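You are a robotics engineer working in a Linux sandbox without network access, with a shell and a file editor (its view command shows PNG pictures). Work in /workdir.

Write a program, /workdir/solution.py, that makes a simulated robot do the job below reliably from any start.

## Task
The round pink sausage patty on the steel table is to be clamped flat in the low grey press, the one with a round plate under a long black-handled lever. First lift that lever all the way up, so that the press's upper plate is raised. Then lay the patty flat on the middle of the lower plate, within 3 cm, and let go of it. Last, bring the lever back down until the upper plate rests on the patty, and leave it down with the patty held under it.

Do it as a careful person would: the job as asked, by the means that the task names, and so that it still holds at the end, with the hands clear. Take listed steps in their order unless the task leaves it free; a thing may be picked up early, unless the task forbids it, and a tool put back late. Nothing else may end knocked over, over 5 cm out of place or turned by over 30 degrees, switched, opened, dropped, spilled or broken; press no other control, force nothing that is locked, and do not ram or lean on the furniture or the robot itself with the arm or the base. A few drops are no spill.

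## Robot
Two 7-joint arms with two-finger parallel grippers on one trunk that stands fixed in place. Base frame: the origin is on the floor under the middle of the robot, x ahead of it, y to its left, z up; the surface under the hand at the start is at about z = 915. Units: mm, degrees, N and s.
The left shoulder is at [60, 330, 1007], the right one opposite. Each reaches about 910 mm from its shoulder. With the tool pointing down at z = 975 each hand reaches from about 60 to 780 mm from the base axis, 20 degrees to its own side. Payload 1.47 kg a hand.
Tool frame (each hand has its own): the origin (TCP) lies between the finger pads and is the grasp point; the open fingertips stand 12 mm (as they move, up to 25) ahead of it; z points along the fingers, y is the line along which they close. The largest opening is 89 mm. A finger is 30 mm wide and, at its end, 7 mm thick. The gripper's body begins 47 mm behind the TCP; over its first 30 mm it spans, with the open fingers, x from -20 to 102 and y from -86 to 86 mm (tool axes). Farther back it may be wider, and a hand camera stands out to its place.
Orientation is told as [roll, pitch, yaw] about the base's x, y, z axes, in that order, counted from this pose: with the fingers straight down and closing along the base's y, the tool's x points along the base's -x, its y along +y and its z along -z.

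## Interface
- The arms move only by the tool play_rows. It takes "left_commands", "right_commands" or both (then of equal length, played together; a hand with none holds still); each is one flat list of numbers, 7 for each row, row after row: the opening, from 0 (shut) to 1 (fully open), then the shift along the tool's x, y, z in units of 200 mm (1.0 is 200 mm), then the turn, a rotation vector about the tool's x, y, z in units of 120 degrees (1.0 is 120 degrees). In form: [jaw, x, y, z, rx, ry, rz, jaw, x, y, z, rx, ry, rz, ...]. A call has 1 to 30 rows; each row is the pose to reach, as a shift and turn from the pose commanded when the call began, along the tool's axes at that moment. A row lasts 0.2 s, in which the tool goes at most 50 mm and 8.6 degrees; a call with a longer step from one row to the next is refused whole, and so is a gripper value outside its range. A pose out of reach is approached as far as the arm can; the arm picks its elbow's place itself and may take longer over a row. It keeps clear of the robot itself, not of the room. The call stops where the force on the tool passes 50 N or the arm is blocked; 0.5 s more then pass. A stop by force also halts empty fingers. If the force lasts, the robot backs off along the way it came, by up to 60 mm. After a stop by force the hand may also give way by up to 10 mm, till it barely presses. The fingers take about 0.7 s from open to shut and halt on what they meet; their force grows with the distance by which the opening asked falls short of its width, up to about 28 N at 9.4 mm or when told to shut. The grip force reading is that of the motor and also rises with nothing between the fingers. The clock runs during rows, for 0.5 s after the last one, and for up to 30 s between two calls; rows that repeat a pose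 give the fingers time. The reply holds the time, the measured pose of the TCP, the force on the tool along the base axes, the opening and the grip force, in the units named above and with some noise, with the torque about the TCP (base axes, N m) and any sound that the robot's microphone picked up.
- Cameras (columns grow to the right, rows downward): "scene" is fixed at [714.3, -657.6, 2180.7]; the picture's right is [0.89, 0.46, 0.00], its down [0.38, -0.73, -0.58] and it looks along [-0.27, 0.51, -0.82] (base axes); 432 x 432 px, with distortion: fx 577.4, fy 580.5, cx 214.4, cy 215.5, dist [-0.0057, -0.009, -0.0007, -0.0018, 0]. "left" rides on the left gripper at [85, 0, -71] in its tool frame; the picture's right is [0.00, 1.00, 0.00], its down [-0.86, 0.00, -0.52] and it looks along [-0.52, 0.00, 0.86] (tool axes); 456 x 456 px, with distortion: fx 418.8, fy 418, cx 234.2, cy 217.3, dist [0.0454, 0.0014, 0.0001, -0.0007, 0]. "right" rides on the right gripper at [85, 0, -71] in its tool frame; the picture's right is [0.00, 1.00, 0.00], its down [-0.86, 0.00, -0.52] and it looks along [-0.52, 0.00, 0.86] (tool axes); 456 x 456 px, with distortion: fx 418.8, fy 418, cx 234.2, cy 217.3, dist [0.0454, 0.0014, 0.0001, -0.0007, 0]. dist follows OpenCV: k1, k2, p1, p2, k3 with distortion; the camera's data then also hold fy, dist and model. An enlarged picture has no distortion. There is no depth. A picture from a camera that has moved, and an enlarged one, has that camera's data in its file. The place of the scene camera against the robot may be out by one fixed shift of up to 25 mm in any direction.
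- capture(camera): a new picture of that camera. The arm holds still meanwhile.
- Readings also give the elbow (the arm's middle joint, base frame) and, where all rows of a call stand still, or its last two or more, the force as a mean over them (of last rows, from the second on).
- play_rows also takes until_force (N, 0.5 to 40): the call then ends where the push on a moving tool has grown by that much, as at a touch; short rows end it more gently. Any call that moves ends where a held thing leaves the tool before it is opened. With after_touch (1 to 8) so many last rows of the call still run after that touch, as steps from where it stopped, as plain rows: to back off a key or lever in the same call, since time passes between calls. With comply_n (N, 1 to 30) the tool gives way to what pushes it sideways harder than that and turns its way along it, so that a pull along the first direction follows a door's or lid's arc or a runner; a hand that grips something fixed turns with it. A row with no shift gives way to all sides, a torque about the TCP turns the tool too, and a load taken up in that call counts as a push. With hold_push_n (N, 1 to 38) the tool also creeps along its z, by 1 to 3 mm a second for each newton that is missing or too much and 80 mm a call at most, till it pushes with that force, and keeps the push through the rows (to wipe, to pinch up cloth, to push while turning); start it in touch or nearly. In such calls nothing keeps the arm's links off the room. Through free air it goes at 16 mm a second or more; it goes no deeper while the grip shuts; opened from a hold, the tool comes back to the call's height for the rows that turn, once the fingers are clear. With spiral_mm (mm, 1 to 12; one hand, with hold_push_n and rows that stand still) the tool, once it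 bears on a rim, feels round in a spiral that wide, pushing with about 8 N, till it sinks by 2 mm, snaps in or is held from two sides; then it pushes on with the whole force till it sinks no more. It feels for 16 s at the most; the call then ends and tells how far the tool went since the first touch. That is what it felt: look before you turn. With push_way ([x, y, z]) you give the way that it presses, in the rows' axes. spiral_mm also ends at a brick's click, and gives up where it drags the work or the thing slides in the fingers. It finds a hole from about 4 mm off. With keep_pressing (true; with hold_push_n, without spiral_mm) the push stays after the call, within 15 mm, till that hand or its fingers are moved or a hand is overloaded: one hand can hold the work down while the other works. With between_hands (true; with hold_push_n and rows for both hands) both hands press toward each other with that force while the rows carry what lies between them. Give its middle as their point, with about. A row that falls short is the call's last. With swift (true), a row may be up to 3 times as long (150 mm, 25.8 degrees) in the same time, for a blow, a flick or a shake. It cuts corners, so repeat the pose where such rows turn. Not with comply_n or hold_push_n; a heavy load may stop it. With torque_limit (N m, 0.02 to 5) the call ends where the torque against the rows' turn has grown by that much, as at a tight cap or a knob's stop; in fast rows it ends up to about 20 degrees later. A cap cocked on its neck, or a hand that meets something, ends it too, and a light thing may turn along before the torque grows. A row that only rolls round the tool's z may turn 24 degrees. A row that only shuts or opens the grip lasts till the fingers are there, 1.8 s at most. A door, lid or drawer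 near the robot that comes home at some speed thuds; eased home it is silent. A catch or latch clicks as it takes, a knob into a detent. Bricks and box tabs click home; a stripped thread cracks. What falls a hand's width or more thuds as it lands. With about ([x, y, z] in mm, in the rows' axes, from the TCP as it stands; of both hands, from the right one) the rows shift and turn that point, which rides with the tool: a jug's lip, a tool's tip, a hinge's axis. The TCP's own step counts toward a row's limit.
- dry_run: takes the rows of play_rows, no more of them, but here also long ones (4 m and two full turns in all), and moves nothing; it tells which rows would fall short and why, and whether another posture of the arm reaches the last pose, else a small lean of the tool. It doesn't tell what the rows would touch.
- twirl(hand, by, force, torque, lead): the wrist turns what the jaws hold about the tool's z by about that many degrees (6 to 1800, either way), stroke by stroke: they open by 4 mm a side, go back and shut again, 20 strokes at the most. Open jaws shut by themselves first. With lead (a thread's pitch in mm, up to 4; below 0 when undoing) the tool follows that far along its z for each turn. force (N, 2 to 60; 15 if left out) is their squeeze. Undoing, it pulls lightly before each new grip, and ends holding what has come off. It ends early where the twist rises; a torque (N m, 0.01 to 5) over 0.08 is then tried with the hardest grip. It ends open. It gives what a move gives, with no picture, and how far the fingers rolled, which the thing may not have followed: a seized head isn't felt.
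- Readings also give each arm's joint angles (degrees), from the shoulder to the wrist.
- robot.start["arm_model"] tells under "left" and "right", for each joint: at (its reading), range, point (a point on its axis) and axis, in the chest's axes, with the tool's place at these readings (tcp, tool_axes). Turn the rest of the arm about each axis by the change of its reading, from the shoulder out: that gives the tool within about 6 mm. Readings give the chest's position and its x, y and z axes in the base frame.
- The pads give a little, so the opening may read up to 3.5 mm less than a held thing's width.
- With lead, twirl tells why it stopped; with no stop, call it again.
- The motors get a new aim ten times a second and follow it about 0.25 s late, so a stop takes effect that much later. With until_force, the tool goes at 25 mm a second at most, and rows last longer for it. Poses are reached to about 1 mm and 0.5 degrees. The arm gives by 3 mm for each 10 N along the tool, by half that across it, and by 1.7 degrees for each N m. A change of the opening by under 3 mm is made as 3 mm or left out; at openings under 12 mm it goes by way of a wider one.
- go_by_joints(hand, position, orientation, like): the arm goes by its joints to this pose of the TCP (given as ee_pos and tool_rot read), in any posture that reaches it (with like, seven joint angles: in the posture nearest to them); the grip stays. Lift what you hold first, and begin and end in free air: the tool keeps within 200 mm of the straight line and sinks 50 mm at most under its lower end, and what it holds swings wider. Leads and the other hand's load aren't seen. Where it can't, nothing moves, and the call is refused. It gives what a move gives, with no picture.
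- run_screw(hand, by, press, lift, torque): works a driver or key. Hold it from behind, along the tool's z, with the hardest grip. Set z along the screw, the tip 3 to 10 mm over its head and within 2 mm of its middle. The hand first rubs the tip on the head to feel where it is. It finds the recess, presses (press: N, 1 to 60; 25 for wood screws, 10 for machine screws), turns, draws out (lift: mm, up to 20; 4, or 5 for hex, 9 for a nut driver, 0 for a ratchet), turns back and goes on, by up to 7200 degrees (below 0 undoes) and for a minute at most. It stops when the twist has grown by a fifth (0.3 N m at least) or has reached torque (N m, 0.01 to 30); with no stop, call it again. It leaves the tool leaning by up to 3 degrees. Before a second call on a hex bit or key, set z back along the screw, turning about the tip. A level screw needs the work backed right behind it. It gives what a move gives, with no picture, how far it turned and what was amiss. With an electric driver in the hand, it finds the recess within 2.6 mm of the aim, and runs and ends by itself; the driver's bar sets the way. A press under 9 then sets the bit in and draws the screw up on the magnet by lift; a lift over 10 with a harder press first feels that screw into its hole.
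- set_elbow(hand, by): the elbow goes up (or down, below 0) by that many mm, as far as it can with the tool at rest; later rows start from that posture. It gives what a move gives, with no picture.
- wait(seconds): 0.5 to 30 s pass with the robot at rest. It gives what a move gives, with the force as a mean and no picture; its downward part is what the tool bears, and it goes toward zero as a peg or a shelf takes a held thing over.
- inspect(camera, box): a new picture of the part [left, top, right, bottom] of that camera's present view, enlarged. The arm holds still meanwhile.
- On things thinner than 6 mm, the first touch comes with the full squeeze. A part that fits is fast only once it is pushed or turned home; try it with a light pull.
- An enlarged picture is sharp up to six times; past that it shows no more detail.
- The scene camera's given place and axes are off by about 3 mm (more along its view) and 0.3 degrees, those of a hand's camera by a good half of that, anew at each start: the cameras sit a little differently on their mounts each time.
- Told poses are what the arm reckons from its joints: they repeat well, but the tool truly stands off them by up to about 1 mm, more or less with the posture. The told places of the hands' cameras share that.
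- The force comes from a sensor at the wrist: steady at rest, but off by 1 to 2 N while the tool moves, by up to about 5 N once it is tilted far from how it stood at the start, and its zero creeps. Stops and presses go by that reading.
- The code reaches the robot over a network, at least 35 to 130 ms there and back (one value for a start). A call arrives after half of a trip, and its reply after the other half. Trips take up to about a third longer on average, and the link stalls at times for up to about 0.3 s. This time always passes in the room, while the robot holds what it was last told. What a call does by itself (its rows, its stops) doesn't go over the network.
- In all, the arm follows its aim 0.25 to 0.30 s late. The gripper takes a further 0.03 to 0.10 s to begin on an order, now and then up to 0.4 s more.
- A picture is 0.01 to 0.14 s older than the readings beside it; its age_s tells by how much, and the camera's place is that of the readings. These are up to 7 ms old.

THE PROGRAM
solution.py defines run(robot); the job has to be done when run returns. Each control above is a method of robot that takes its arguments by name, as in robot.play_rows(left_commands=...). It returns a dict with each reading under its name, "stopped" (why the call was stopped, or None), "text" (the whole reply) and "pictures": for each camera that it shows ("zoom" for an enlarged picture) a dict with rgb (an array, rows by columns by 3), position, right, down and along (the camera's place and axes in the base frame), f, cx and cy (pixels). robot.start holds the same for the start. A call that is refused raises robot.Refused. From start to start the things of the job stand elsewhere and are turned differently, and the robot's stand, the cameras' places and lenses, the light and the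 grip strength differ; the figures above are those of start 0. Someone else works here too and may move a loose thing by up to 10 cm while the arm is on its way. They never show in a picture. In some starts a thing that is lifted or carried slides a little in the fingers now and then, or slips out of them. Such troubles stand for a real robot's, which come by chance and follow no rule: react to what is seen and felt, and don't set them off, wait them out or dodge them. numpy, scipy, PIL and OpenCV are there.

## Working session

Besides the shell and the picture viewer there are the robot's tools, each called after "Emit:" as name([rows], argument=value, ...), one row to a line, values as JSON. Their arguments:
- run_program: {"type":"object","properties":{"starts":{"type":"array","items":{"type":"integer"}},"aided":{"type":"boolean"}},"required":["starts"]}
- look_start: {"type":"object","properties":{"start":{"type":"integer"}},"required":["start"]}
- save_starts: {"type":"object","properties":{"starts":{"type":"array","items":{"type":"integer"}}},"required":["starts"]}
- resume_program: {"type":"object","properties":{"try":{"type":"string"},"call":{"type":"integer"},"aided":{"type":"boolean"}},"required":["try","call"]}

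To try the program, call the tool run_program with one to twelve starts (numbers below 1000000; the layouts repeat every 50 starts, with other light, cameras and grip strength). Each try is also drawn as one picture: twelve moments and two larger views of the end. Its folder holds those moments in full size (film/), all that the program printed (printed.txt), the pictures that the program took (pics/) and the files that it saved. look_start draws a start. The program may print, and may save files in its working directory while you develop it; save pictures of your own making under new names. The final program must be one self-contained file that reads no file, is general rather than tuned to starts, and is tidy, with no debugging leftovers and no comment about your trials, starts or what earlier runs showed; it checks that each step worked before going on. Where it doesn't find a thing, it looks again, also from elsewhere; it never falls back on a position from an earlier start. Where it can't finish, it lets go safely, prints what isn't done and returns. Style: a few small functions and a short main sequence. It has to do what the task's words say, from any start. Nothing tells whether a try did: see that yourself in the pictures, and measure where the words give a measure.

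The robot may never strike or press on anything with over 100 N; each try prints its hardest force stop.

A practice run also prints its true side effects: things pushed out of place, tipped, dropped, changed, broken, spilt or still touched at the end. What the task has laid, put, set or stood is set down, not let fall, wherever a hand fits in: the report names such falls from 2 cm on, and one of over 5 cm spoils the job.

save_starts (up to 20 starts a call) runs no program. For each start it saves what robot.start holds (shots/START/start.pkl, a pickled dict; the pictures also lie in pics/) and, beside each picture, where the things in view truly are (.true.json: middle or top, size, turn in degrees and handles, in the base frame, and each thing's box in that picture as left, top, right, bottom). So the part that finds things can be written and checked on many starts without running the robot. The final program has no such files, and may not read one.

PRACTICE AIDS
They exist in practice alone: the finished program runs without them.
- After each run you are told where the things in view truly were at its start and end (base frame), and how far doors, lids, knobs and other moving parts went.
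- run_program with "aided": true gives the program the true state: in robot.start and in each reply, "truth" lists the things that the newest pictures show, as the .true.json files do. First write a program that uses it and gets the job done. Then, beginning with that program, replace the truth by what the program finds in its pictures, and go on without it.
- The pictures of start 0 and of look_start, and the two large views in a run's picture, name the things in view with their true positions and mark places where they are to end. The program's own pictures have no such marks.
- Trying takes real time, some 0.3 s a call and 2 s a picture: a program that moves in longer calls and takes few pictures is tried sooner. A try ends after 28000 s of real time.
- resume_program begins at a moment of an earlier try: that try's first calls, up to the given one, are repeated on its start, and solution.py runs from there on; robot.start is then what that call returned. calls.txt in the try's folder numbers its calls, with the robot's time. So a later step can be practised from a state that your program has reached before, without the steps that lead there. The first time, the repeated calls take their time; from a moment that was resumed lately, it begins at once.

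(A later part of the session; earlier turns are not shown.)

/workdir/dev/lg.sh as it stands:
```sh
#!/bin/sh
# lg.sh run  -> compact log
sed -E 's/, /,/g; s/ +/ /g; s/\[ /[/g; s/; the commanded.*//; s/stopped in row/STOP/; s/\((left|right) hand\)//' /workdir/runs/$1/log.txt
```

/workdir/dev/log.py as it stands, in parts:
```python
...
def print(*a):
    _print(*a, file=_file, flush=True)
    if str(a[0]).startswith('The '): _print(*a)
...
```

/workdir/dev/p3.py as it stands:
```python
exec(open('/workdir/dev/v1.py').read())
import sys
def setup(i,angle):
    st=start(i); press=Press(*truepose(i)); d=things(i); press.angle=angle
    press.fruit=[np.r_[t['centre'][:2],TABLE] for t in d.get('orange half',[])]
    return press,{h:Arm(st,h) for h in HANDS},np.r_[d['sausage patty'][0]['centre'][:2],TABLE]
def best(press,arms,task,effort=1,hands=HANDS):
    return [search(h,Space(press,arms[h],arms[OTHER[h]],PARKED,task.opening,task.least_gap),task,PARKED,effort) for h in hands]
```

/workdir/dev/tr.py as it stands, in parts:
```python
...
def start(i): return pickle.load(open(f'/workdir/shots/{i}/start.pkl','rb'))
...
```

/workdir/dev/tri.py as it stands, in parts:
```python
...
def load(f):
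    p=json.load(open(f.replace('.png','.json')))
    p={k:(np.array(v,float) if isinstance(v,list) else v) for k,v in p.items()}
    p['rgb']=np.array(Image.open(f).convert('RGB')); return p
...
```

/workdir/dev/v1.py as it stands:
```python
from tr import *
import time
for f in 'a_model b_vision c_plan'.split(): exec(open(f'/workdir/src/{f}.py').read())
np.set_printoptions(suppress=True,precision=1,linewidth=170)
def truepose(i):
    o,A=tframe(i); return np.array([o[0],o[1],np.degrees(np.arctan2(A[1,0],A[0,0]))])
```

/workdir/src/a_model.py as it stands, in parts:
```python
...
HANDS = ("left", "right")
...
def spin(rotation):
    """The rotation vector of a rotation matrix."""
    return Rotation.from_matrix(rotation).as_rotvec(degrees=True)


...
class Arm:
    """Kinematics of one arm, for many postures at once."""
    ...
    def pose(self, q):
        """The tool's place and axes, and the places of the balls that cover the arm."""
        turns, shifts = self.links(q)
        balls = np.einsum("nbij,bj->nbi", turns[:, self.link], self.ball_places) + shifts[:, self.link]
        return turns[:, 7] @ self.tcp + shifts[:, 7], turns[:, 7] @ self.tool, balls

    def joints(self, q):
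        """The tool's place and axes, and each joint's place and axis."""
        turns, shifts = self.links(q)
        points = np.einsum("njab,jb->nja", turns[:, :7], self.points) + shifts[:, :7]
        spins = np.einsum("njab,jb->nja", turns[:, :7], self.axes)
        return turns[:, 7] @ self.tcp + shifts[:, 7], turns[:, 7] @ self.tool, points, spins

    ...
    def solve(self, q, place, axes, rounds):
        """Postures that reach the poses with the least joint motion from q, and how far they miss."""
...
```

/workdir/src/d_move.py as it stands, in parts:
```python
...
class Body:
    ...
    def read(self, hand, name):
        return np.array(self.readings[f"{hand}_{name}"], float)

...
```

```bash
cd /workdir/dev && cat > h2.py <<'EOF'
exec(open("p3.py").read())
st=start(0); arms={h:Arm(st,h) for h in HANDS}
rows=pickle.load(open('h1.pkl','rb'))
rows=[r for r in rows if int(r[2][1:])>1]
bad=np.array([r[0]!='OK' for r in rows]); mid=np.array([r[0]=='OK' and r[6]>19 for r in rows])
Q=np.array([r[4] for r in rows]); F=np.array([r[5] for r in rows]); H=[r[3] for r in rows]
feat={}
P=np.zeros((len(Q),3));P0=P.copy();A=np.zeros((len(Q),3,3));A0=A.copy();E=P.copy();E0=P.copy();S=np.zeros(len(Q));D=S.copy()
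for h in HANDS:
    m=np.array(H)==h
    P[m],A[m],b=arms[h].pose(Q[m]); E[m]=b[:,8]; P0[m],A0[m],b=arms[h].pose(F[m]); E0[m]=b[:,8]
    tcp,tool,points,spins=arms[h].joints(Q[m]); J=np.concatenate([np.cross(spins,tcp[:,None]-points)/300,spins],2); S[m]=np.linalg.svd(J,compute_uv=False)[:,-1]
    D[m]=np.abs(arms[h].solve(F[m],P[m],A[m],15)[0]-Q[m]).max(1)
feat=dict(step=np.abs(Q-F).max(1),dist=np.linalg.norm(P-P0,axis=1),dz=(P-P0)[:,2],rot=np.linalg.norm(spin(np.swapaxes(A0,1,2)@A),axis=1),sing=S*100,D=D,toolz=A[:,2,2]*100,toolx=A[:,2,0]*100,tooly=A[:,2,1]*100,z=P[:,2],ez=E[:,2],dez=(E-E0)[:,2],**{f'q{k+1}':Q[:,k] for k in range(7)},**{f'd{k+1}':(Q-F)[:,k] for k in range(7)})
for k,v in feat.items():
    e=np.percentile(v,np.linspace(0,100,11)); b=np.clip(np.searchsorted(e,v)-1,0,9)
    print(k.ljust(6),' '.join(f'{e[j+1]:.0f}:{bad[b==j].sum()}/{mid[b==j].sum()}' for j in range(10)))
print([ (r[5].astype(int).tolist(),r[6]) for r in rows if r[0]=='OK' and r[6] in (54,92,56)])
EOF
python3 h2.py; cd ..; dev/lg.sh 043_start623 | grep -A22 '^#170 ' | cut -c1-190
```

```text
step   19:4/28 20:3/2 22:2/3 24:7/6 26:4/5 27:4/4 29:8/6 31:8/11 33:6/3 282:19/58
dist   32:5/17 50:7/10 65:8/6 82:9/6 101:10/12 117:9/6 136:8/6 163:3/12 206:5/12 480:1/39
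dz     -82:3/9 -46:6/2 -25:10/8 -9:8/15 3:6/22 14:18/20 27:7/12 46:3/9 83:3/15 342:1/14
rot    13:1/26 18:0/11 22:5/10 25:3/7 28:4/9 30:7/15 33:5/10 36:13/9 41:15/12 174:12/17
sing   16:3/20 22:5/7 27:4/10 31:10/10 35:7/6 37:4/28 38:0/11 41:7/15 45:11/7 59:14/12
D      1:21/18 2:2/7 3:3/10 5:3/9 7:5/3 9:4/2 11:5/6 16:8/2 22:4/7 302:10/62
toolz  -99:0/5 -97:0/5 -94:0/12 -93:1/26 -90:1/3 -84:1/5 -71:0/12 -47:2/25 -18:22/19 98:38/14
toolx  -32:10/7 -12:1/8 3:4/3 14:1/7 24:0/4 34:2/31 38:0/7 51:6/12 68:4/20 100:37/27
tooly  -30:31/17 -15:2/2 -4:1/4 -0:0/15 3:0/30 14:1/11 26:2/8 46:7/15 72:7/10 100:14/14
z      1053:0/9 1144:0/2 1215:0/2 1253:17/9 1285:2/8 1317:7/12 1345:12/11 1355:3/35 1388:10/12 1756:14/26
ez     1217:5/18 1225:1/15 1244:1/31 1256:0/10 1269:3/8 1280:4/4 1289:4/6 1297:8/4 1302:15/25 1305:24/5
dez    -34:6/45 -20:2/5 -11:5/6 -6:3/7 -1:10/14 3:11/13 9:5/14 17:11/6 32:8/4 161:4/12
q1     -58:4/22 -29:12/14 -12:13/11 0:7/8 3:2/1 10:3/6 19:3/2 31:9/12 47:6/12 146:6/38
q2     -55:4/15 -50:1/34 -43:1/10 -35:2/10 -26:5/10 -14:13/8 -2:27/6 10:8/24 23:2/1 72:2/8
q3     -33:15/20 -15:10/13 -6:9/9 0:5/6 2:3/2 9:2/35 18:7/10 33:6/8 56:5/6 162:3/17
q4     56:1/20 70:4/9 79:4/33 81:1/10 86:3/6 90:3/8 96:5/8 106:12/16 122:10/14 169:22/2
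q5     -13:5/36 -3:0/15 0:0/2 6:0/3 16:1/4 27:0/6 42:0/9 64:6/13 90:19/18 163:34/20
q6     62:5/13 76:1/13 86:10/6 96:3/6 105:10/8 112:5/7 118:19/17 124:7/6 131:4/7 171:1/43
q7     -107:27/11 -77:3/6 -53:7/12 -35:4/18 -20:7/17 -5:5/7 0:0/1 30:3/15 67:5/28 162:4/11
d1     -19:7/22 -12:2/4 -7:2/4 -4:3/8 -1:7/10 1:4/13 4:9/6 8:12/4 15:9/6 189:10/49
d2     -18:4/39 -12:6/5 -8:2/5 -4:3/8 -1:4/14 2:5/9 5:4/14 9:7/14 15:14/7 95:16/11
d3     -15:9/20 -8:6/16 -4:6/11 -2:5/15 0:8/10 3:8/11 6:6/8 10:7/8 16:2/7 109:8/20
d4     -12:1/9 -6:1/14 -3:2/13 -2:1/6 0:2/19 2:4/19 5:11/16 8:3/6 13:9/13 92:31/11
d5     -22:2/29 -12:2/7 -6:1/7 -1:1/20 1:1/8 4:1/10 9:2/5 15:5/11 23:21/12 231:29/17
d6     -16:11/21 -11:8/6 -6:6/13 -2:5/8 1:8/18 3:0/6 7:9/8 11:5/5 18:2/12 206:11/29
d7     -26:11/15 -19:7/3 -10:7/12 -2:12/17 3:7/11 10:11/13 18:7/12 23:1/5 28:1/6 282:1/32
[([-15, -24, 16, 93, 19, 109, 34], 92), ([26, -32, -12, 87, -3, 106, 12], 54), ([6, -31, -2, 94, 6, 115, 18], 54), ([9, -29, -6, 92, 23, 128, 2], 54), ([-4, -31, 9, 79, 29, 125, 6], 54), ([2, -21, 18, 78, 8, 117, -28], 92), ([-11, -28, 27, 89, 23, 123, 13], 54), ([-9, -32, 21, 84, 31, 102, 32], 54), ([10, -25, 22, 75, -24, 129, 5], 92), ([-15, -27, 29, 87, 31, 124, -12], 54), ([3, -30, 7, 72, 1, 127, -17], 54), ([-12, -29, 25, 83, 26, 127, 1], 54), ([8, -33, 0, 79, 7, 126, -26], 54), ([12, -21, 11, 81, -10, 121, -59], 54), ([-11, -30, 22, 84, 34, 102, 27], 54), ([1, -25, -1, 90, 30, 118, -21], 92), ([-4, -31, 4, 82, 19, 124, -14], 54), ([-23, -23, 14, 70, 0, 119, -26], 54), ([15, -26, 2, 91, 22, 106, -13], 92), ([-3, -31, 4, 86, 32, 118, -14], 54), ([-1, -28, 22, 84, -10, 116, -33], 54), ([5, -33, 12, 87, -16, 113, -28], 54), ([0, -32, 5, 79, 26, 123, 8], 54), ([-9, -28, 14, 79, 16, 128, -15], 54), ([13, -26, -10, 77, 19, 119, -21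], 56), ([5, -29, 15, 80, -9, 118, -29], 54), ([-4, -26, 2, 74, 8, 117, -16], 54)]
#170 go_b dq11 459.1 l [697.6,249.1,1338.7] [-3.4,59.0,111.5] F [0.5,-0.7,-1.1] op 55.7 0.1 q [-17 37 18 28 43 90 -61] 
#171 go_b dq2 460.5 l [607.5,298.4,1393.3] [-13.3,40.0,117.5] F [0.5,-1.0,-1.4] op 55.7 0.1 q [-4 20 -15 32 41 100 -57] 
#172 go_b dq18 461.8 l [460.9,416.7,1461.5] [-17.1,36.1,135.2] F [-0.4,-0.9,-0.8] op 55.7 0.0 q [-9 2 -23 38 31 109 -52] 
#173 go_b dq2 463.3 l [277.5,566.2,1454.1] [-4.6,40.8,163.1] F [-0.2,-1.7,-0.6] op 55.7 0.0 q [16 -16 -62 45 22 117 -49] 
#174 go_b dq0 465.6 l [397.9,438.5,1366.0] [0.2,55.0,115.3] F [0.3,-0.1,-1.1] op 55.7 0.1 q [20 -12 -60 73 50 118 -81] 
#175 go_b dq0 467.0 l [450.0,334.1,1307.5] [-83.8,76.2,11.0] F [0.7,0.3,-1.5] op 55.7 0.1 q [22 -8 -56 103 77 118 -114] 
#176 go_by_joints REFUSED it found no way there; nothing moved {'hand': 'left','position': array([485.3, 290. ,1234.8]),'orientation': array([-144.4, 51.4, -33.9]),'like': array([24.4, -4.4,
#177 go_b dq0 469.3 l [355.3,328.7,1334.8] [-89.3,53.3,3.6] F [0.9,0.7,-1.7] op 55.7 0.0 q [32 -39 -52 114 60 101 -125] 
#178 go_b dq20 471.4 l [284.1,338.5,1329.9] [-92.4,26.1,1.7] F [0.8,0.5,-1.6] op 55.7 0.1 q [22 -50 -48 123 58 104 -148] 
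#179 go_b dq2 472.7 l [301.0,457.1,1361.9] [-65.7,7.5,32.0] F [0.4,-0.1,-1.4] op 55.7 0.0 q [25 -46 -49 94 32 102 -149] 
#180 go_b dq2 474.1 l [269.3,538.8,1397.5] [-37.8,-8.4,49.4] F [0.2,-1.5,-0.3] op 55.7 0.0 q [15 -28 -49 63 15 116 -158] 
#181 go_b dq1 475.6 l [372.6,398.2,1329.7] [-55.1,18.9,26.5] F [0.5,0.3,-1.0] op 55.7 0.0 q [18 -20 -50 86 45 116 -154] 
#182 go_b dq1 477.1 l [429.2,306.8,1291.2] [-90.3,42.1,0.0] F [0.8,0.9,-1.3] op 55.7 0.1 q [20 -11 -51 109 75 118 -151] 
#183 go_by_joints REFUSED it found no way there; nothing moved {'hand': 'left','position': array([485.3, 290. ,1234.8]),'orientation': array([-144.4, 51.4, -33.9]),'like': array([24.4, -4.4,
#184 go_b dq1 479.5 l [380.5,362.7,1317.5] [-88.0,67.0,14.7] F [0.7,-0.2,-1.7] op 55.7 0.1 q [-7 -21 -35 114 74 116 -121] 
#185 go_b dq0 480.8 l [342.3,379.8,1323.5] [28.1,82.9,144.7] F [1.1,-0.1,-1.5] op 55.7 0.0 q [-37 -30 -19 119 73 116 -91] 
#186 go_b dq0 483.0 l [440.6,315.2,1223.1] [-145.4,78.2,-42.4] F [0.8,0.5,-1.7] op 55.7 0.0 q [-8 -12 -29 128 83 112 -122] 
#187 go_by_joints REFUSED it found no way there; nothing moved {'hand': 'left','position': array([485.3, 290. ,1234.8]),'orientation': array([-144.4, 51.4, -33.9]),'like': array([24.4, -4.4,
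#188 go_b dq2 485.1 l [436.5,314.4,1281.8] [-119.7,53.2,6.6] F [0.7,-0.3,-1.8] op 55.7 0.1 q [-27 -31 -10 142 100 98 -143] 
#189 go_b dq2 486.5 l [447.7,332.4,1261.8] [-109.9,34.4,42.5] F [0.1,-0.9,-1.9] op 55.7 0.1 q [-47 -48 10 154 117 84 -163] 
#190 go_b dq1 488.6 l [407.6,283.8,1315.0] [-118.1,53.6,12.7] F [0.6,-0.4,-1.9] op 55.7 0.2 q [-25 -46 -6 146 103 86 -135] 
#191 go_b dq1 490.1 l [381.3,277.6,1332.7] [-144.8,73.5,-31.8] F [0.7,0.2,-1.5] op 55.7 0.1 q [-4 -42 -23 138 88 90 -108] 
#192 go_b dq0 491.4 l [384.3,288.1,1312.7] [115.7,71.8,-144.3] F [0.7,0.1,-1.4] op 55.7 0.1 q [20 -39 -41 129 73 91 -80] 
```

```bash
cd /workdir && ls && md5sum solution.py && wc -l src/*.py solution.py && cat src/d_move.py
```

```text
build.sh
dev
mont.py
pics
runs
shots
solution.py
src
src_bak10
src_bak2
src_bak3
src_bak4
src_bak5
src_bak6
src_bak7
src_bak8
src_bak9
start0
tab.py
8517ebbcf2ba28a5cef439493664e42e  solution.py
   307 src/a_model.py
   219 src/b_vision.py
   249 src/c_plan.py
   124 src/d_move.py
   333 src/e_job.py
  1232 solution.py
  2464 total


# ---------------------------------------------------------------- moving

class Body:
    """The robot, with its latest readings and the opening that each hand was last told."""

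    def __init__(self, robot):
        self.robot, self.readings = robot, robot.start
        self.arms = {hand: Arm(robot.start, hand) for hand in HANDS}
        self.jaw = {hand: JAW_OPEN for hand in HANDS}
        self.scene_shift = np.zeros(3)

    def read(self, hand, name):
        return np.array(self.readings[f"{hand}_{name}"], float)

    def pose(self, hand):
        turned = Rotation.from_euler("xyz", self.read(hand, "tool_rot"), degrees=True)
        return self.read(hand, "ee_pos"), turned.as_matrix() @ TOOL_DOWN

    def picture(self, camera):
        picture = dict(self.robot.capture(camera=camera)["pictures"][camera])
        picture["position"] = np.array(picture["position"]) + self.scene_shift * (camera == "scene")
        return picture

    def space(self, press, hand, opening, least_gap=0.0, other_q=PARKED):
        return Space(press, self.arms[hand], self.arms[OTHER[hand]], other_q, opening, least_gap)

    def play(self, hand, poses, **options):
        """Play one row for each pose after the first, at which the hand is taken to be; True unless stopped."""
        place, axes = poses[0]
        rows = [np.r_[self.jaw[hand] / JAW_OPEN, (p - place) @ axes / 200, spin(axes.T @ a) / 120] for p, a in poses]
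        self.readings = self.robot.play_rows(**{f"{hand}_commands": np.ravel(rows[1:]).tolist()}, **options)
        return not self.readings["stopped"]

    def follow(self, hand, places, axes, pace, told=None, **options):
        """Move through the poses, by at most pace mm a row; True unless stopped.

        An arm under load gives way, so its rows have to count from the pose that it was last told."""
        poses = [told or self.pose(hand)]
        for place, turned in zip(np.reshape(places, (-1, 3)), np.reshape(axes, (-1, 3, 3))):
            start, start_axes = poses[-1]
            twist = spin(start_axes.T @ turned)
            count = int(max(np.linalg.norm(place - start) / pace, np.linalg.norm(twist) / min(pace / 3, 6))) + 1
            poses += [(between(start, place, share),
                       start_axes @ Rotation.from_rotvec(twist * share, degrees=True).as_matrix())
                      for share in np.arange(1, count + 1) / count]
        return all(self.play(hand, poses[k:k + 31], **options) for k in range(0, len(poses) - 1, 30))

    def grip(self, hand, opening):
        """Move the fingers and tell the opening at which they halt."""
        if opening != self.jaw[hand]:
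            self.jaw[hand] = opening
            self.play(hand, [self.pose(hand)] * 4)
        return self.read(hand, "opening")

    def holds(self, hand, margin=0.7):
        return self.read(hand, "opening") > self.jaw[hand] + margin

    def way_back(self, press, hand):
        """The farthest pose, up to a finger's length behind the hand, to which its arm has room."""
        place, axes = self.pose(hand)
        places = place - np.outer(np.arange(0, 90, 5), axes[:, 2])
        q = self.arms[hand].solve(np.tile(self.read(hand, "joint angles"), (len(places), 1)), places, axes[None], 8)[0]
        room = np.minimum.accumulate(self.space(press, hand, self.jaw[hand]).arm_room(q))
        return places[room > min(room[0] - 0.05, LEAST_ROOM)][-1], axes

    def let_go(self, press, hand, opening):
        """Open the fingers and draw them back along their own length, dodging what they catch on."""
        self.grip(hand, opening)
        end, axes = self.way_back(press, hand)
        for _ in range(6):
            if self.follow(hand, end, axes, 15, until_force=10):
                return
            aside = 5 * axes[:, 1] * np.sign(self.read(hand, "force") @ axes[:, 1])
            self.follow(hand, self.pose(hand)[0] + aside, axes, 5, until_force=10)
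            end += aside
        raise Trouble(f"the {hand} hand could not be drawn back")

    def go(self, hand, q):
        """One short move by the joints; True unless it is refused or stopped."""
        place, axes, _ = self.arms[hand].pose(q[None])
        orientation = Rotation.from_matrix(axes[0] @ TOOL_DOWN).as_euler("xyz", degrees=True)
        try:
            self.readings = self.robot.go_by_joints(hand=hand, position=place[0].tolist(),
                                                    orientation=orientation.tolist(), like=q.tolist())
        except self.robot.Refused:
            return False
        return not self.readings["stopped"]

    def travel(self, press, hand, goal):
        """Take the empty hand to a posture, by a route that keeps clear of everything known."""
        for attempt in range(5):
            q = self.read(hand, "joint angles")
            if np.abs(q - goal).max() < 1:
                return
            other_q = self.read(OTHER[hand], "joint angles")
            space = self.space(press, hand, self.jaw[hand], 35 + press.doubt, other_q)
            corners = joint_route(space, q, goal, straight=attempt == 0)
            if corners is not None and all(self.go(hand, stop) for stop in split_route(corners)):
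                return
        raise Trouble(f"the {hand} arm found no free way")

    def park(self, press, hands=HANDS):
        for hand in hands:
            if np.abs(self.read(hand, "joint angles") - PARKED).max() > 10:
                self.travel(press, hand, PARKED)

    def plan(self, press, task, efforts=EFFORTS, hands=HANDS):
        """The best plan that any of the hands has for a task, or None."""
        plans = []
        for effort, enough in efforts:
            plans += [search(hand, self.space(press, hand, task.opening, task.least_gap), task,
                             self.read(hand, "joint angles"), effort) for hand in hands]
            best = max(plans, key=lambda plan: plan.score)
            if best.room > enough:
                break
        return best if best.room > LEAST_ROOM else None

    def take_up(self, press, plan):
        """Go to the first pose of a plan, with the other arm out of the way."""
        self.park(press, [OTHER[plan.hand]])
        self.grip(plan.hand, plan.opening)
        self.travel(press, plan.hand, plan.q)
```

```bash
cd /workdir && cat src/c_plan.py
```

```text
# ---------------------------------------------------------------- planning

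# A task turns rows of choices (numbers from 0 to 1) into ways: tool poses, the force on the tool at
# each of them, the room that only the task can judge, a cost, and the lever's angle at each pose.
Task = namedtuple("Task", "ways size opening least_gap", defaults=[0.0])
Ways = namedtuple("Ways", "places axes forces room cost angles")
Plan = namedtuple("Plan", "score room hand opening choice q places axes")
Move = namedtuple("Move", "task goal plan")
# where a hand may take the lever, from which of its sides (0 is that of +v), and the torque that it needs
Hold = namedtuple("Hold", "stretch sides torque", defaults=[AT_HANDLE, (0, 1), HINGE_FRICTION])
# the stages of a way
HOVER, NEAR, GRASP, LIFTED, OVER, RELEASE = 0, 1, 2, 3, -4, -3
HOPELESS, LEAST_ROOM = -0.6, 0.15
# ever harder searches, each with the room that makes the next one needless
EFFORTS = ((1, 0.9), (4, 0.7), (6, 0.55), (6, 0.4), (6, 0.0))


def between(low, high, share):
    return low + (high - low) * share


def screen(space, ways):
    """The ways, with the room that the gripper and the arm's length leave on each."""
    reach = space.arm.spare_reach(ways.places, ways.axes).min(1)
    room = np.minimum(ways.room, reach / np.where(reach > 0, 20, 60)).clip(max=1)
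    for k, angle in enumerate(ways.angles):
        live = np.flatnonzero(room > HOPELESS)
        if len(live):
            room[live] = np.minimum(room[live], space.hand_room(ways.places[live, k], ways.axes[live, k], angle))
    return ways._replace(room=room)


def rate(space, ways, q, rounds):
    """Follow each way from the posture nearest to q: the least room on it, and its first posture."""
    arm, room = space.arm, ways.room.copy()
    first = arm.solve(q, ways.places[:, 0], ways.axes[:, 0], rounds)[0]
    q = first.copy()
    for k, angle in enumerate(ways.angles):
        live = np.flatnonzero(room > HOPELESS)
        if not len(live):
            break
        solved, miss = arm.solve(q[live], ways.places[live, k], ways.axes[live, k], 5)
        jump = np.abs(solved - q[live]).max(1) * len(ways.angles)
        spare = np.minimum(solved - arm.limits[0], arm.limits[1] - solved).min(1)
        strength = np.interp(arm.strength(solved, ways.forces[live, k]), [0.35, 1, 1.4], [0, 0.92, 1])
        room[live] = np.minimum.reduce([room[live], space.arm_room(solved, angle), (spare - 10) / 14,
                                        (4 - miss) / 2, (900 - jump) / 300, strength])
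        q[live] = solved
    return room, first


def merit(room, cost):
    return np.minimum(room, room / (1 + cost))


def search(hand, space, task, q_now, effort):
    """The best way found for one hand: random choices first, then choices near the best ones."""
    choices, seeds, found = rng.random((4000 * effort, task.size)), None, []
    for spread in np.geomspace(0.14, 0.015, 4 * effort):
        ways = screen(space, task.ways(choices))
        order = np.argsort(rng.random(len(choices)) * 0.3 - merit(ways.room, ways.cost))
        picks = np.repeat(order[:100 * effort], 5) if seeds is None else order[:250]
        q = rng.uniform([-80, -50, -70, 40, -120, 0, -150], [80, 50, 70, 140, 120, 140, 150], (len(picks), 7))
        if seeds is not None:
            q = seeds[picks] + rng.normal(0, 5 + 120 * spread, q.shape)
        tried = Ways(*(part[picks] for part in ways[:-1]), ways.angles)
        room, q = rate(space, tried, q, 18 if seeds is None else 8)
        score = merit(room, tried.cost + np.abs(q - q_now).sum(1) / 4000)
        found += [Plan(score[i], room[i], hand, task.opening, choices[picks[i]], q[i], tried.places[i], tried.axes[i])
                  for i in np.argsort(-score)[:8]]
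        found = sorted(found, key=lambda plan: -plan.score)[:8]
        if found[0].room <= HOPELESS:
            break
        choices = np.repeat([plan.choice for plan in found], 50, 0)
        choices = (choices + rng.normal(0, spread, choices.shape) * rng.exponential(1, choices.shape)).clip(0, 1)
        seeds = np.repeat([plan.q for plan in found], 50, 0)
    return found[0]


def joint_route(space, q_from, q_to, straight):
    """Corner postures of a short and free path between two postures, or None."""
    def rooms(q):
        place, axes, _ = space.arm.pose(q)
        return np.minimum(space.hand_room(place, axes), space.arm_room(q)), place

    shares = np.linspace(0, 3, 46)
    blend = np.maximum(0, 1 - np.abs(shares[:, None] - np.arange(4)))
    ends = rooms(np.array([q_from, q_to]))[0]
    wanted = np.minimum(1.3, np.minimum(ends[0] + 1.5 * shares, ends[1] + 1.5 * (3 - shares)) - 0.15)
    best = np.linspace(q_from, q_to, 4)[None]
    if not straight:
        best[0, 1:3] += rng.normal(0, 15, (2, 7))
    for spread in (0, 15, 35, 20, 50, 25, 15, 35, 10, 15, 6, 10, 4):
        routes = np.tile(best, (12 if spread else 1, 1, 1))
        routes[len(best):, 1:3] += rng.normal(0, spread, (len(routes) - len(best), 2, 7))
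        routes[:, 1:3] = routes[:, 1:3].clip(space.arm.limits[0] + 12, space.arm.limits[1] - 12)
        room, place = rooms((blend @ routes).reshape(-1, 7))
        room, place = room.reshape(len(routes), -1), place.reshape(len(routes), -1, 3)
        short = np.maximum(wanted - room, 0)
        length = np.linalg.norm(np.diff(place, axis=1), axis=2).sum(1) + np.abs(np.diff(routes, axis=1)).sum((1, 2))
        order = np.argsort((short + 4 * short ** 2).sum(1) + length / 1000)
        best = routes[order[:8]]
        if not spread and not short.any():
            break
    return best[0] if (room[order[0]] >= np.minimum(wanted, 0.5) - 0.1).all() else None


def split_route(corners):
    """Postures along a route, near enough to each other for the arm to keep to it."""
    return np.concatenate([np.linspace(a, b, int(np.abs(b - a).max() / 35) + 2)[1:]
                           for a, b in zip(corners, corners[1:])])


def view_task(press, target):
    """Ways to point a hand's camera at a place from above."""
    def ways(choices):
        heading, lean, roll, far = choices.T
        camera = turn("z", 360 * heading) @ turn("y", 40 * lean) @ turn("z", 360 * roll) @ TOOL_DOWN
        axes = camera @ Rotation.from_matrix(CAMERA_AXES).as_matrix()
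        places = target - between(360, 460, far)[:, None] * camera[:, :, 2] - axes @ CAMERA_PLACE
        cost = 0.3 * lean + 0.1 * far
        return Ways(places[:, None], axes[:, None], 0 * places[:, None], np.ones_like(cost), cost, [press.angle])
    return Task(ways, 4, JAW_OPEN, 45 + press.doubt)


def cage_poses(press, choices, angles, hold=Hold()):
    """Tool poses with one finger on each face of the lever, at these angles of it."""
    side, flip, along, slant_a, slant_b, roll_a, roll_b = choices.T[..., None]
    side, along, shares = between(*hold.sides, side), between(*hold.stretch, along), angles / LEVER_UP
    slope = angles + HANDLE_BEND * (along > 0)
    slant = between(-60, 60, between(slant_a, slant_b, shares))
    roll = between(-32, 32, between(roll_a, roll_b, shares))
    crosswise = turn("x", 90 + 180 * (side > 0.5)) @ turn("z", 180 * (flip > 0.5))
    axes = press.axes @ turn("y", -slope) @ turn("x", roll) @ turn("z", slant) @ crosswise
    return press.to_base(on_handle(angles, along)) - PAD_MIDDLE * axes[..., 2], axes


def lever_task(press, goal, hold=Hold()):
    """Ways to come up to the lever, swing it to the goal angle and leave it."""
    angles = between(press.angle, goal, np.r_[0, 0, np.linspace(0, 1, 11), 1, 1])
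    back = np.r_[90, 45, np.zeros(11), 45, 90]

    def ways(choices):
        places, axes = cage_poses(press, choices, angles, hold)
        rolls = (2 * choices[:, 5:7] - 1) ** 2
        slants = (2 * choices[:, 3:5] - 1) ** 2
        cost = 0.5 * (1 - choices[:, 2]) + 0.2 * rolls.sum(1) + 0.08 * slants.sum(1)
        onward = np.cross(places - press.to_base(HINGE), press.axes[:, 1]) * np.sign(goal - press.angle)
        forces = -hold.torque * onward / (onward ** 2).sum(2, keepdims=True) * (back == 0)[:, None]
        return Ways(places - back[:, None] * axes[..., 2], axes, forces, np.ones_like(cost), cost, angles)
    return Task(ways, 7, JAW_CLEAR)


def helper_task(press, plan):
    """Ways for a second hand to take the bar from the other side, clear of the first, and raise it along with it."""
    hold = Hold(AT_BAR, [float(plan.choice[0] < 0.5)] * 2, 0.4 * HINGE_FRICTION)
    alone = lever_task(press, press.angle + SHARED_SWING, hold)
    first, second = hand_balls(JAW_CAGE), hand_balls(JAW_BAR)

    def ways(choices):
        found = alone.ways(choices)
        places, axes = cage_poses(press, plan.choice[None], found.angles)
        for k in (GRASP, RELEASE):
            balls = [rod(p, p, r) for p, r in zip(carried(first[:, :3], places[0, k], axes[0, k]), first[:, 3])]
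            gaps = distance(carried(second[:, :3], found.places[:, k], found.axes[:, k]), balls) - second[:, 3]
            found = found._replace(room=np.minimum(found.room, gaps.min(1) / 6))
        return found
    return Task(ways, alone.size, JAW_BAR)


# at each stage of moving the patty: how far along it is, how its track may bend, and how far the hand stands off
SHARES = np.r_[0, 0, 0, np.linspace(0, 1, 31), 1, 1, 1]
BOW_AND_WAVE = 4 * (SHARES * (1 - SHARES))[:, None] * np.c_[SHARES ** 0, 2 - 4 * SHARES]
STAND_OFF = np.r_[85, 35, np.zeros(len(SHARES) - 4), 40, 85]


def on_patty(track, tilt, yaws, opening):
    """Tool poses that come up to a track of the patty, follow it with the fingertips just over it, and leave."""
    lean = np.radians(np.maximum(np.abs(tilt), 0.01))
    toward, tilted = np.where(tilt < 0, -1.0, 1.0), turn("y", tilt) @ TOOL_DOWN
    overlap = (np.minimum(9 / np.tan(lean), 30 * np.cos(lean)) - 9 * np.tan(lean)) / 2
    corner = np.stack([-15 * toward, 0 * tilt, np.full_like(tilt, fingertip(opening))], -1)
    offset = np.outer(toward * overlap, [1, 0, 0]) + 2 * UP - np.einsum("nij,nj->ni", tilted, corner)
    heading = turn("z", yaws)
    axes = heading @ tilted[:, None]
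    return track + np.einsum("ntij,nj->nti", heading, offset) - STAND_OFF[:, None] * axes[..., 2], axes


def judge_track(press, track):
    """The room for the patty on each track, and a cost; both tell against passing over what it could slip onto."""
    own = press.to_own(track[:, LIFTED:OVER + 1])
    leeway = (PATTY_RADIUS - np.linalg.norm(own - own[:, :1], axis=2)).clip(0)
    rim = own[:, ::2, None] + ring(PATTY_RADIUS - 6, 10) + 6 * UP
    gap = np.minimum(distance(rim, press.solids()).min(2) - 6, TABLE_FRONT - 15 - own[:, ::2, 0]) + leeway[:, ::2]
    beside = distance(own * [1, 1, 0] + BASE_TOP * UP, press.solids()) + leeway
    room = np.minimum(gap.min(1) / 8, np.interp(beside.min(1), [0, 22, 38], [0.2, 0.4, 1]))
    return room, 4 * (1 - beside / (PATTY_RADIUS + 5)).clip(0).mean(1)


def judge_pinch(press, patty, closing):
    """Less room along a line on which the fingers have come up empty, and a cost for closing along a slope."""
    sides = press.to_own([patty - 25 * closing, patty + 25 * closing])
    lean = max(0, 1 - distance(press.to_own(patty), press.solids()) / PATTY_RADIUS)
    left, right = rest_height(sides) - lean * distance(sides, press.solids())
    repeats = sum(1 + (np.abs(closing @ line) > 0.97) for place, line in press.vain_pinches
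                  if np.linalg.norm(place - patty) < 12)
    return 0.65 ** repeats, np.abs(left - right) / 5


def carry_task(press, patty, goal):
    """Ways to pinch the patty by its rim, carry it flat and low to the goal or just beside it, and leave it."""
    def ways(choices):
        tilt, yaw, swing, high, aside, side = choices[:, :6].T
        tilt, swing = between(-52, 52, tilt), between(-130, 130, swing)
        bends = 170 * (2 * choices[:, 6:].reshape(-1, 2, 2) - 1) ** [[1], [3]] @ np.eye(2, 3)
        aside = np.maximum(2 * aside - 1, 0)
        end = goal + 14 * aside[:, None] * turn("z", 360 * side)[:, :, 0]
        track = between(patty, end[:, None], SHARES[:, None]) + BOW_AND_WAVE @ bends
        track[:, LIFTED:OVER + 1, 2] = TABLE + between(27, 45, high)[:, None]
        places, axes = on_patty(track, tilt, between(-200, 200, yaw)[:, None] + np.outer(swing, SHARES), JAW_PATTY)
        room, cost = judge_track(press, track)
        pinch_room, pinch_cost = judge_pinch(press, patty, axes[:, GRASP, :, 1])
        cost += pinch_cost + 0.12 * high + 0.3 * aside
        cost += 0.4 * (tilt / 50) ** 2 + 0.1 * (swing / 130) ** 2 + np.linalg.norm(bends, axis=(1, 2)) / 1500
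        return Ways(places, axes, 0 * places, np.minimum(room, pinch_room), cost, [press.angle] * len(SHARES))
    return Task(ways, 10, JAW_OPEN)


def slide_task(press, patty, goal):
    """Ways to set the fingertips on the patty and draw it along the table to the goal."""
    def ways(choices):
        tilt, yaws = between(-52, 52, choices[:, 0]), between(-200, 200, choices[:, 1:]) + 0 * SHARES
        track = between(patty, goal, SHARES[:, None]) + (PATTY_HEIGHT - 5) * UP
        places, axes = on_patty(track, tilt, yaws, JAW_CAGE)
        return Ways(places, axes, 0 * places, np.ones_like(tilt), 0.3 * (tilt / 50) ** 2, [press.angle] * len(SHARES))
    return Task(ways, 2, JAW_CAGE)


def slide_spots(press, patty):
    """Spots on the table to which the patty can slide freely, the most open ones first."""
    spots = np.r_[patty[:2], TABLE] + np.r_[ring(70, 12), ring(130, 12)]
    own = press.to_own(np.linspace(patty, spots, 9)) * [1, 1, 0] + BASE_TOP * UP
    gaps = np.minimum([distance(own, press.solids()), distance(own, BASES)], PATTY_RADIUS + 8)
    free = (gaps > gaps[:, :1] - 2).all((0, 1)) & (gaps[:, -1] > PATTY_RADIUS).all(0)
    free &= own[-1, :, 0] < TABLE_FRONT - 70
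    cost = np.linalg.norm(spots - WORK_MIDDLE, axis=1) / 6 - distance(own[-1] + 80 * UP, press.solids())
    return spots[free][np.argsort(cost[free])]
```

```bash
cd /workdir && cat src/e_job.py
```

```text
# ---------------------------------------------------------------- the job

def look_at(body, press, place):
    """A hand camera's picture of a place, or None where no hand gets there."""
    plan = body.plan(press, view_task(press, place))
    if plan is None:
        return None
    body.take_up(press, plan)
    return body.picture(plan.hand)


def press_pictures(body):
    """Pictures in which to search for the press: as the robot stands, then with the arms drawn back."""
    yield body.picture("scene")
    yield from (body.picture(hand) for hand in HANDS)
    body.park(Press(5000, 0, 0))
    yield body.picture("scene")
    yield from (body.picture(hand) for hand in HANDS)


def measure_press(body, rough):
    """The press as a hand's camera shows it from nearby, or None if it isn't where it seemed to be."""
    rough.doubt = 25
    for along in (150, 90, 200):
        picture = look_at(body, rough, rough.to_base(on_lever(0, along)))
        press = picture and fit_press(picture, rough.stand + rng.uniform(-1, 1, (12000, 3)) * [45, 45, 6])
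        if press is not None:
            note_fruit(picture, press)
            return press
    return None


def survey(body, press):
    """Correct the scene camera's place by the measured press, and note the loose things that it shows."""
    body.park(press)
    picture = body.picture("scene")
    from_afar = fit_press(picture, press.stand + rng.uniform(-1, 1, (8000, 3)) * [45, 45, 3])
    if from_afar is not None:
        body.scene_shift = press.to_base(PLATE) - from_afar.to_base(PLATE)
    picture["position"] += body.scene_shift
    note_fruit(picture, press)
    press.patty = find_patty(picture, on_bench(press))


def locate_press(body):
    """Find the press from afar and measure it from nearby."""
    for picture in press_pictures(body):
        rough = fit_press(picture, press_guesses(picture))
        press = rough and measure_press(body, rough)
        if press is not None:
            survey(body, press)
            return press
    raise Trouble("the press was not found")


def feel_lever(body, press, hand, way, idle_force=0):
    """The lever's angle and the torque with which it resists the finger that pushes its handle."""
    place, axes = body.pose(hand)
    place, ahead = press.to_own(place) - HINGE, axes[:, 2] @ press.axes
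    pad = place - ahead * place[1] / ahead[1]
    radius, slack = np.linalg.norm(pad), body.read(hand, "opening") / 2 - HANDLE_RADIUS
    lead = (radius - BAR_END) * np.sin(np.radians(HANDLE_BEND)) + way * slack
    force = (body.read(hand, "force") - idle_force) @ press.axes
    return np.degrees(np.arctan2(pad[2], pad[0]) - lead / radius), way * np.cross(pad, force)[1]


def seat_depth(body, press, hand):
    """How far the fingertips reach past the middle of the handle."""
    place, axes = body.pose(hand)
    across, _, ahead = press.axes[:, 1] @ axes
    return press.to_own(place)[1] * np.sign(ahead) + fingertip(JAW_CAGE) * abs(ahead) + 15 * abs(across)


def turn_hand(body, press, plan, told, start, end, push=0):
    """Move the hand along the handle's arc between two angles; gives the pose told last, or None if stopped.

    Pushing up (1) or down (-1) with a finger that slopes off the handle, it also leans toward the lever."""
    places, axes = (part[0] for part in cage_poses(press, plan.choice[None], np.linspace(start, end, 4)[1:]))
    ahead = axes[-1, :, 2] @ press.axes @ turn("y", -end - HANDLE_BEND)
    slope = max(0, -push * ahead[2]) / ahead[1]
    places = places + LEAN_IN * slope * press.axes[:, 1]
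    moved = body.follow(plan.hand, places, axes, 14, told, until_force=40)
    return (places[-1], axes[-1]) if moved else None


def swing_lever(body, press, plan, goal, most_lag=np.inf):
    """Swing the lever by its handle and ease off. It "bears" at the goal, "stalls" short of it or "slips" away.

    Where the handle works its way toward the fingertips, easing off on the way seats it anew."""
    way, idle_force = 1 if goal == LEVER_UP else -1, body.read(plan.hand, "force")
    aim, told, stops = press.angle, None, 0
    for _ in range(70):
        step = np.clip(way * (goal - press.angle) - 3, 0.6, 9)
        told = turn_hand(body, press, plan, told, aim, aim + way * step, way)
        angle, torque = feel_lever(body, press, plan.hand, way, idle_force)
        gain = way * (angle - press.angle)
        swinging = told and gain > 5
        if swinging:
            if torque < LEAST_FRICTION:
                return "slips"
            press.friction = torque
        press.angle, left, excess = angle, way * (goal - angle), torque - press.friction
        aim, stops = (aim + way * step, stops) if told else (angle, stops + 1)
        bears = left < 1.5 and excess > BEARING_TORQUE if told else left < 0
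        if bears or excess > 3 * BEARING_TORQUE or left < -5 or step - gain > most_lag or stops > 3:
            break
        if swinging and seat_depth(body, press, plan.hand) < 9:
            aim, told = angle, turn_hand(body, press, plan, told, aim, angle)
    turn_hand(body, press, plan, told, aim, press.angle)
    return "bears" if bears else "stalls"


def take_lever(body, plan):
    """Bring the fingers round the lever and leave them loosely closed; True if it was felt between them."""
    if not body.follow(plan.hand, plan.places[[NEAR, GRASP]], plan.axes[[NEAR, GRASP]], 20, until_force=8):
        return False
    body.grip(plan.hand, HANDLE_RADIUS)
    felt = body.holds(plan.hand, 4)
    body.grip(plan.hand, JAW_CAGE)
    return felt


def swing_together(body, press, plan, helper):
    """Raise the lever with both hands, a short step of each in turn, and ease both off."""
    poses = list(zip(helper.places, helper.axes))
    aim, told = press.angle, None
    for k, goal in enumerate(press.angle + np.linspace(0.1, 1, 10) * SHARED_SWING, GRASP):
        if not body.follow(helper.hand, *poses[k + 1], 14, poses[k], until_force=40):
            break
        aim, told = goal, turn_hand(body, press, plan, told, aim, goal, 1)
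        if told is None:
            break
    else:
        body.follow(helper.hand, *poses[RELEASE - 1], 14, poses[RELEASE])
    press.angle = feel_lever(body, press, plan.hand, 1)[0]
    turn_hand(body, press, plan, told, aim if told else press.angle, press.angle)


def lend_hand(body, press, plan):
    """Where the other hand can get at the bar, let it help a stalled arm part of the way up."""
    hand, held = OTHER[plan.hand], body.read(plan.hand, "joint angles")
    helper = body.plan(press, helper_task(press, plan), hands=[hand])
    if helper and body.space(press, hand, JAW_BAR, other_q=held).arm_room(helper.q[None]) > LEAST_ROOM:
        body.grip(hand, JAW_BAR)
        body.travel(press, hand, helper.q)
        if take_lever(body, helper):
            swing_together(body, press, plan, helper)
        body.let_go(press, hand, JAW_BAR)
        body.park(press, [hand])


def work_lever(body, press, goal):
    """Take the handle between the fingers, swing the lever till it bears, and let go; True if it did."""
    plan = body.plan(press, lever_task(press, goal))
    if plan is None:
        raise Trouble("no hand can reach the lever")
    body.take_up(press, plan)
    outcome = take_lever(body, plan) and swing_lever(body, press, plan, goal, 6.5)
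    if outcome == "stalls":
        if press.angle + SHARED_SWING < goal:
            lend_hand(body, press, plan)
        outcome = swing_lever(body, press, plan, goal)
    body.let_go(press, plan.hand, JAW_CLEAR)
    body.park(press)
    return outcome == "bears"


def set_lever(body, press, goal):
    """Bring the lever to its goal, and see that it stays there."""
    for _ in range(4):
        done = work_lever(body, press, goal)
        seen = lever_angle(body.picture("scene"), press)
        if done and (seen is None or abs(seen - press.angle) < 12):
            return
        if seen is not None:
            press.angle = seen
    raise Trouble(f"the lever stands at about {press.angle:.0f} degrees, not at {goal:.0f}")


def seek_patty(body, press, hint, misses):
    """Look for the patty with the scene camera, then with the hands' cameras: at the hint, then all over."""
    body.park(press)
    picture = body.picture("scene")
    note_fruit(picture, press)
    patty = find_patty(picture, apart_from(on_bench(press), misses, 30))
    for spot in [hint, *press.to_base(LOOKOUTS)]:
        if patty is None:
            picture = look_at(body, press, spot)
            patty = picture and find_patty(picture, on_bench(press), 0.6)
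    if patty is None:
        raise Trouble("it was not found")
    return patty


def plan_move(body, press, patty):
    """The patty's next move: onto the plate or, where that is tight, to a spot from which it is easier."""
    plate = press.to_base(PLATE)
    plan = body.plan(press, carry_task(press, patty, plate))
    move, room = Move(carry_task, plate, plan), plan.room if plan else 0
    detours = [(carry_task, spot, plate, 0.7) for spot in apart_from(press.to_base(RELAYS), [patty, *press.fruit], 80)]
    detours += [(slide_task, spot, spot, 0.35) for spot in slide_spots(press, patty)[:8]]
    for task, spot, onward_goal, enough in detours:
        if room < enough + 0.4 * (move.task is slide_task):
            first = body.plan(press, task(press, patty, spot), EFFORTS[:2])
            onward = first and body.plan(press, carry_task(press, spot, onward_goal), EFFORTS[:2])
            if onward and min(first.room, onward.room) - 0.1 > room:
                move, room = Move(task, spot, first), min(first.room, onward.room) - 0.1
    return move


def home_in(body, press, move, patty):
    """Fit the plan to the patty as the hand sees it, come nearer, and see that it is still there; else None."""
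    plan, hand = move.plan, move.plan.hand
    body.take_up(press, plan)
    picture = body.picture(hand)
    note_fruit(picture, press)
    seen = find_patty(picture, on_bench(press, patty, 200))
    if seen is None or np.linalg.norm(seen - patty) > 20:
        return None
    space = body.space(press, hand, body.jaw[hand])
    ways = screen(space, move.task(press, seen, move.goal).ways(plan.choice[None]))
    if rate(space, ways, body.read(hand, "joint angles")[None], 10)[0][0] < min(0.35, plan.room / 3):
        return None
    if body.follow(hand, ways.places[0, :GRASP], plan.axes[:GRASP], 15, until_force=8):
        again = find_patty(body.picture(hand), on_bench(press, seen, 200))
        if again is not None and (np.abs((again - seen) @ plan.axes[GRASP]) < [10, 3, 10]).all():
            return plan._replace(places=ways.places[0])
    body.follow(hand, ways.places[0, HOVER], plan.axes[HOVER], 15)
    return None


def ease_down(body, hand, place, axes):
    """Move the last stretch slowly, and stop at a touch; True if that was at the place."""
    for _ in range(2):
        body.follow(hand, place, axes, 2, until_force=4)
        if np.linalg.norm(body.pose(hand)[0] - place) < 5:
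            return True
    return False


def lift_patty(body, plan):
    """Close the fingers lightly on the patty and lift; True if it came along."""
    hand = plan.hand
    return (any(body.grip(hand, opening) > opening + 1.3 for opening in (JAW_PATTY, JAW_PATTY - 3.1))
            and body.follow(hand, plan.places[LIFTED], plan.axes[LIFTED], 8) and body.holds(hand))


def carry_patty(body, plan, goal):
    """Carry the held patty over the goal and lower it; if the way is barred, lower it where it is."""
    hand, places, axes = plan.hand, plan.places, plan.axes
    if body.follow(hand, places[LIFTED + 2:OVER + 1:2], axes[LIFTED + 2:OVER + 1:2], 24):
        end = places[RELEASE] - 2 * UP
    else:
        end = np.r_[body.pose(hand)[0][:2], places[RELEASE, 2] - goal[2] + TABLE]
    if body.holds(hand):
        ease_down(body, hand, end, body.pose(hand)[1])


def slide_patty(body, plan):
    """Bear lightly on the patty that the fingertips touch, and draw it along."""
    shift = body.pose(plan.hand)[0] - UP - plan.places[GRASP]
    body.follow(plan.hand, plan.places[[GRASP, RELEASE]] + shift, plan.axes[[GRASP, RELEASE]], 5, until_force=8)


def move_patty(body, press, patty):
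    """Move the patty toward the plate once. Gives where it was looked for afterwards, and where it showed."""
    move = plan_move(body, press, patty)
    if move.plan is None:
        return patty, None
    hand, plan = move.plan.hand, home_in(body, press, move, patty)
    if plan is not None:
        down = ease_down(body, hand, plan.places[GRASP], plan.axes[GRASP])
        if move.task is slide_task:
            slide_patty(body, plan)
        elif down and lift_patty(body, plan):
            carry_patty(body, plan, move.goal)
        else:
            press.vain_pinches.append((patty, plan.axes[GRASP, :, 1]))
        patty = np.r_[body.pose(hand)[0][:2], TABLE]
        body.let_go(press, hand, plan.opening)
    return patty, find_patty(body.picture(hand), on_bench(press, patty, 200))


def lay_patty(body, press):
    """Get the patty onto the middle of the lower plate, and see it lying there."""
    plate, patty, misses = press.to_base(PLATE), None, []
    hint, press.patty = plate if press.patty is None else press.patty, None
    for _ in range(25):
        if patty is None:
            patty = seek_patty(body, press, hint, misses)
        if np.linalg.norm(patty - plate) < NEAR_ENOUGH:
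            return
        hint, patty = move_patty(body, press, patty)
        if patty is None:
            misses.append(hint)
        if len(misses) > 7:
            break
    raise Trouble("it could not be brought onto the plate")


def is_clamped(body, press):
    """The lever came to bear before the plates met, and the patty doesn't show beside them."""
    plate = press.to_base(PLATE)
    press.patty = find_patty(body.picture("scene"), apart_from(on_bench(press, plate, 140), [plate], 30), 0.6)
    return press.patty is None and press.angle > LEVER_EMPTY + 0.5


def stand_down(body, press):
    """Let go of what a hand still holds, and take the arms away as far as they can go."""
    for hand in HANDS:
        with suppress(Trouble, body.robot.Refused):
            if body.jaw[hand] <= JAW_CAGE or body.holds(hand):
                body.let_go(press, hand, JAW_CLEAR if body.jaw[hand] < JAW_CLEAR else JAW_OPEN)
            body.park(press, [hand])


def run(robot):
    body, press = Body(robot), None
    try:
        press = locate_press(body)
        for _ in range(3):
            set_lever(body, press, LEVER_UP)
            lay_patty(body, press)
            set_lever(body, press, LEVER_ON_PATTY)
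            if is_clamped(body, press):
                return
        raise Trouble("it did not stay under the upper plate")
    except (Trouble, robot.Refused) as trouble:
        print("The patty is not clamped in the press:", trouble)
        if press is not None:
            stand_down(body, press)
```

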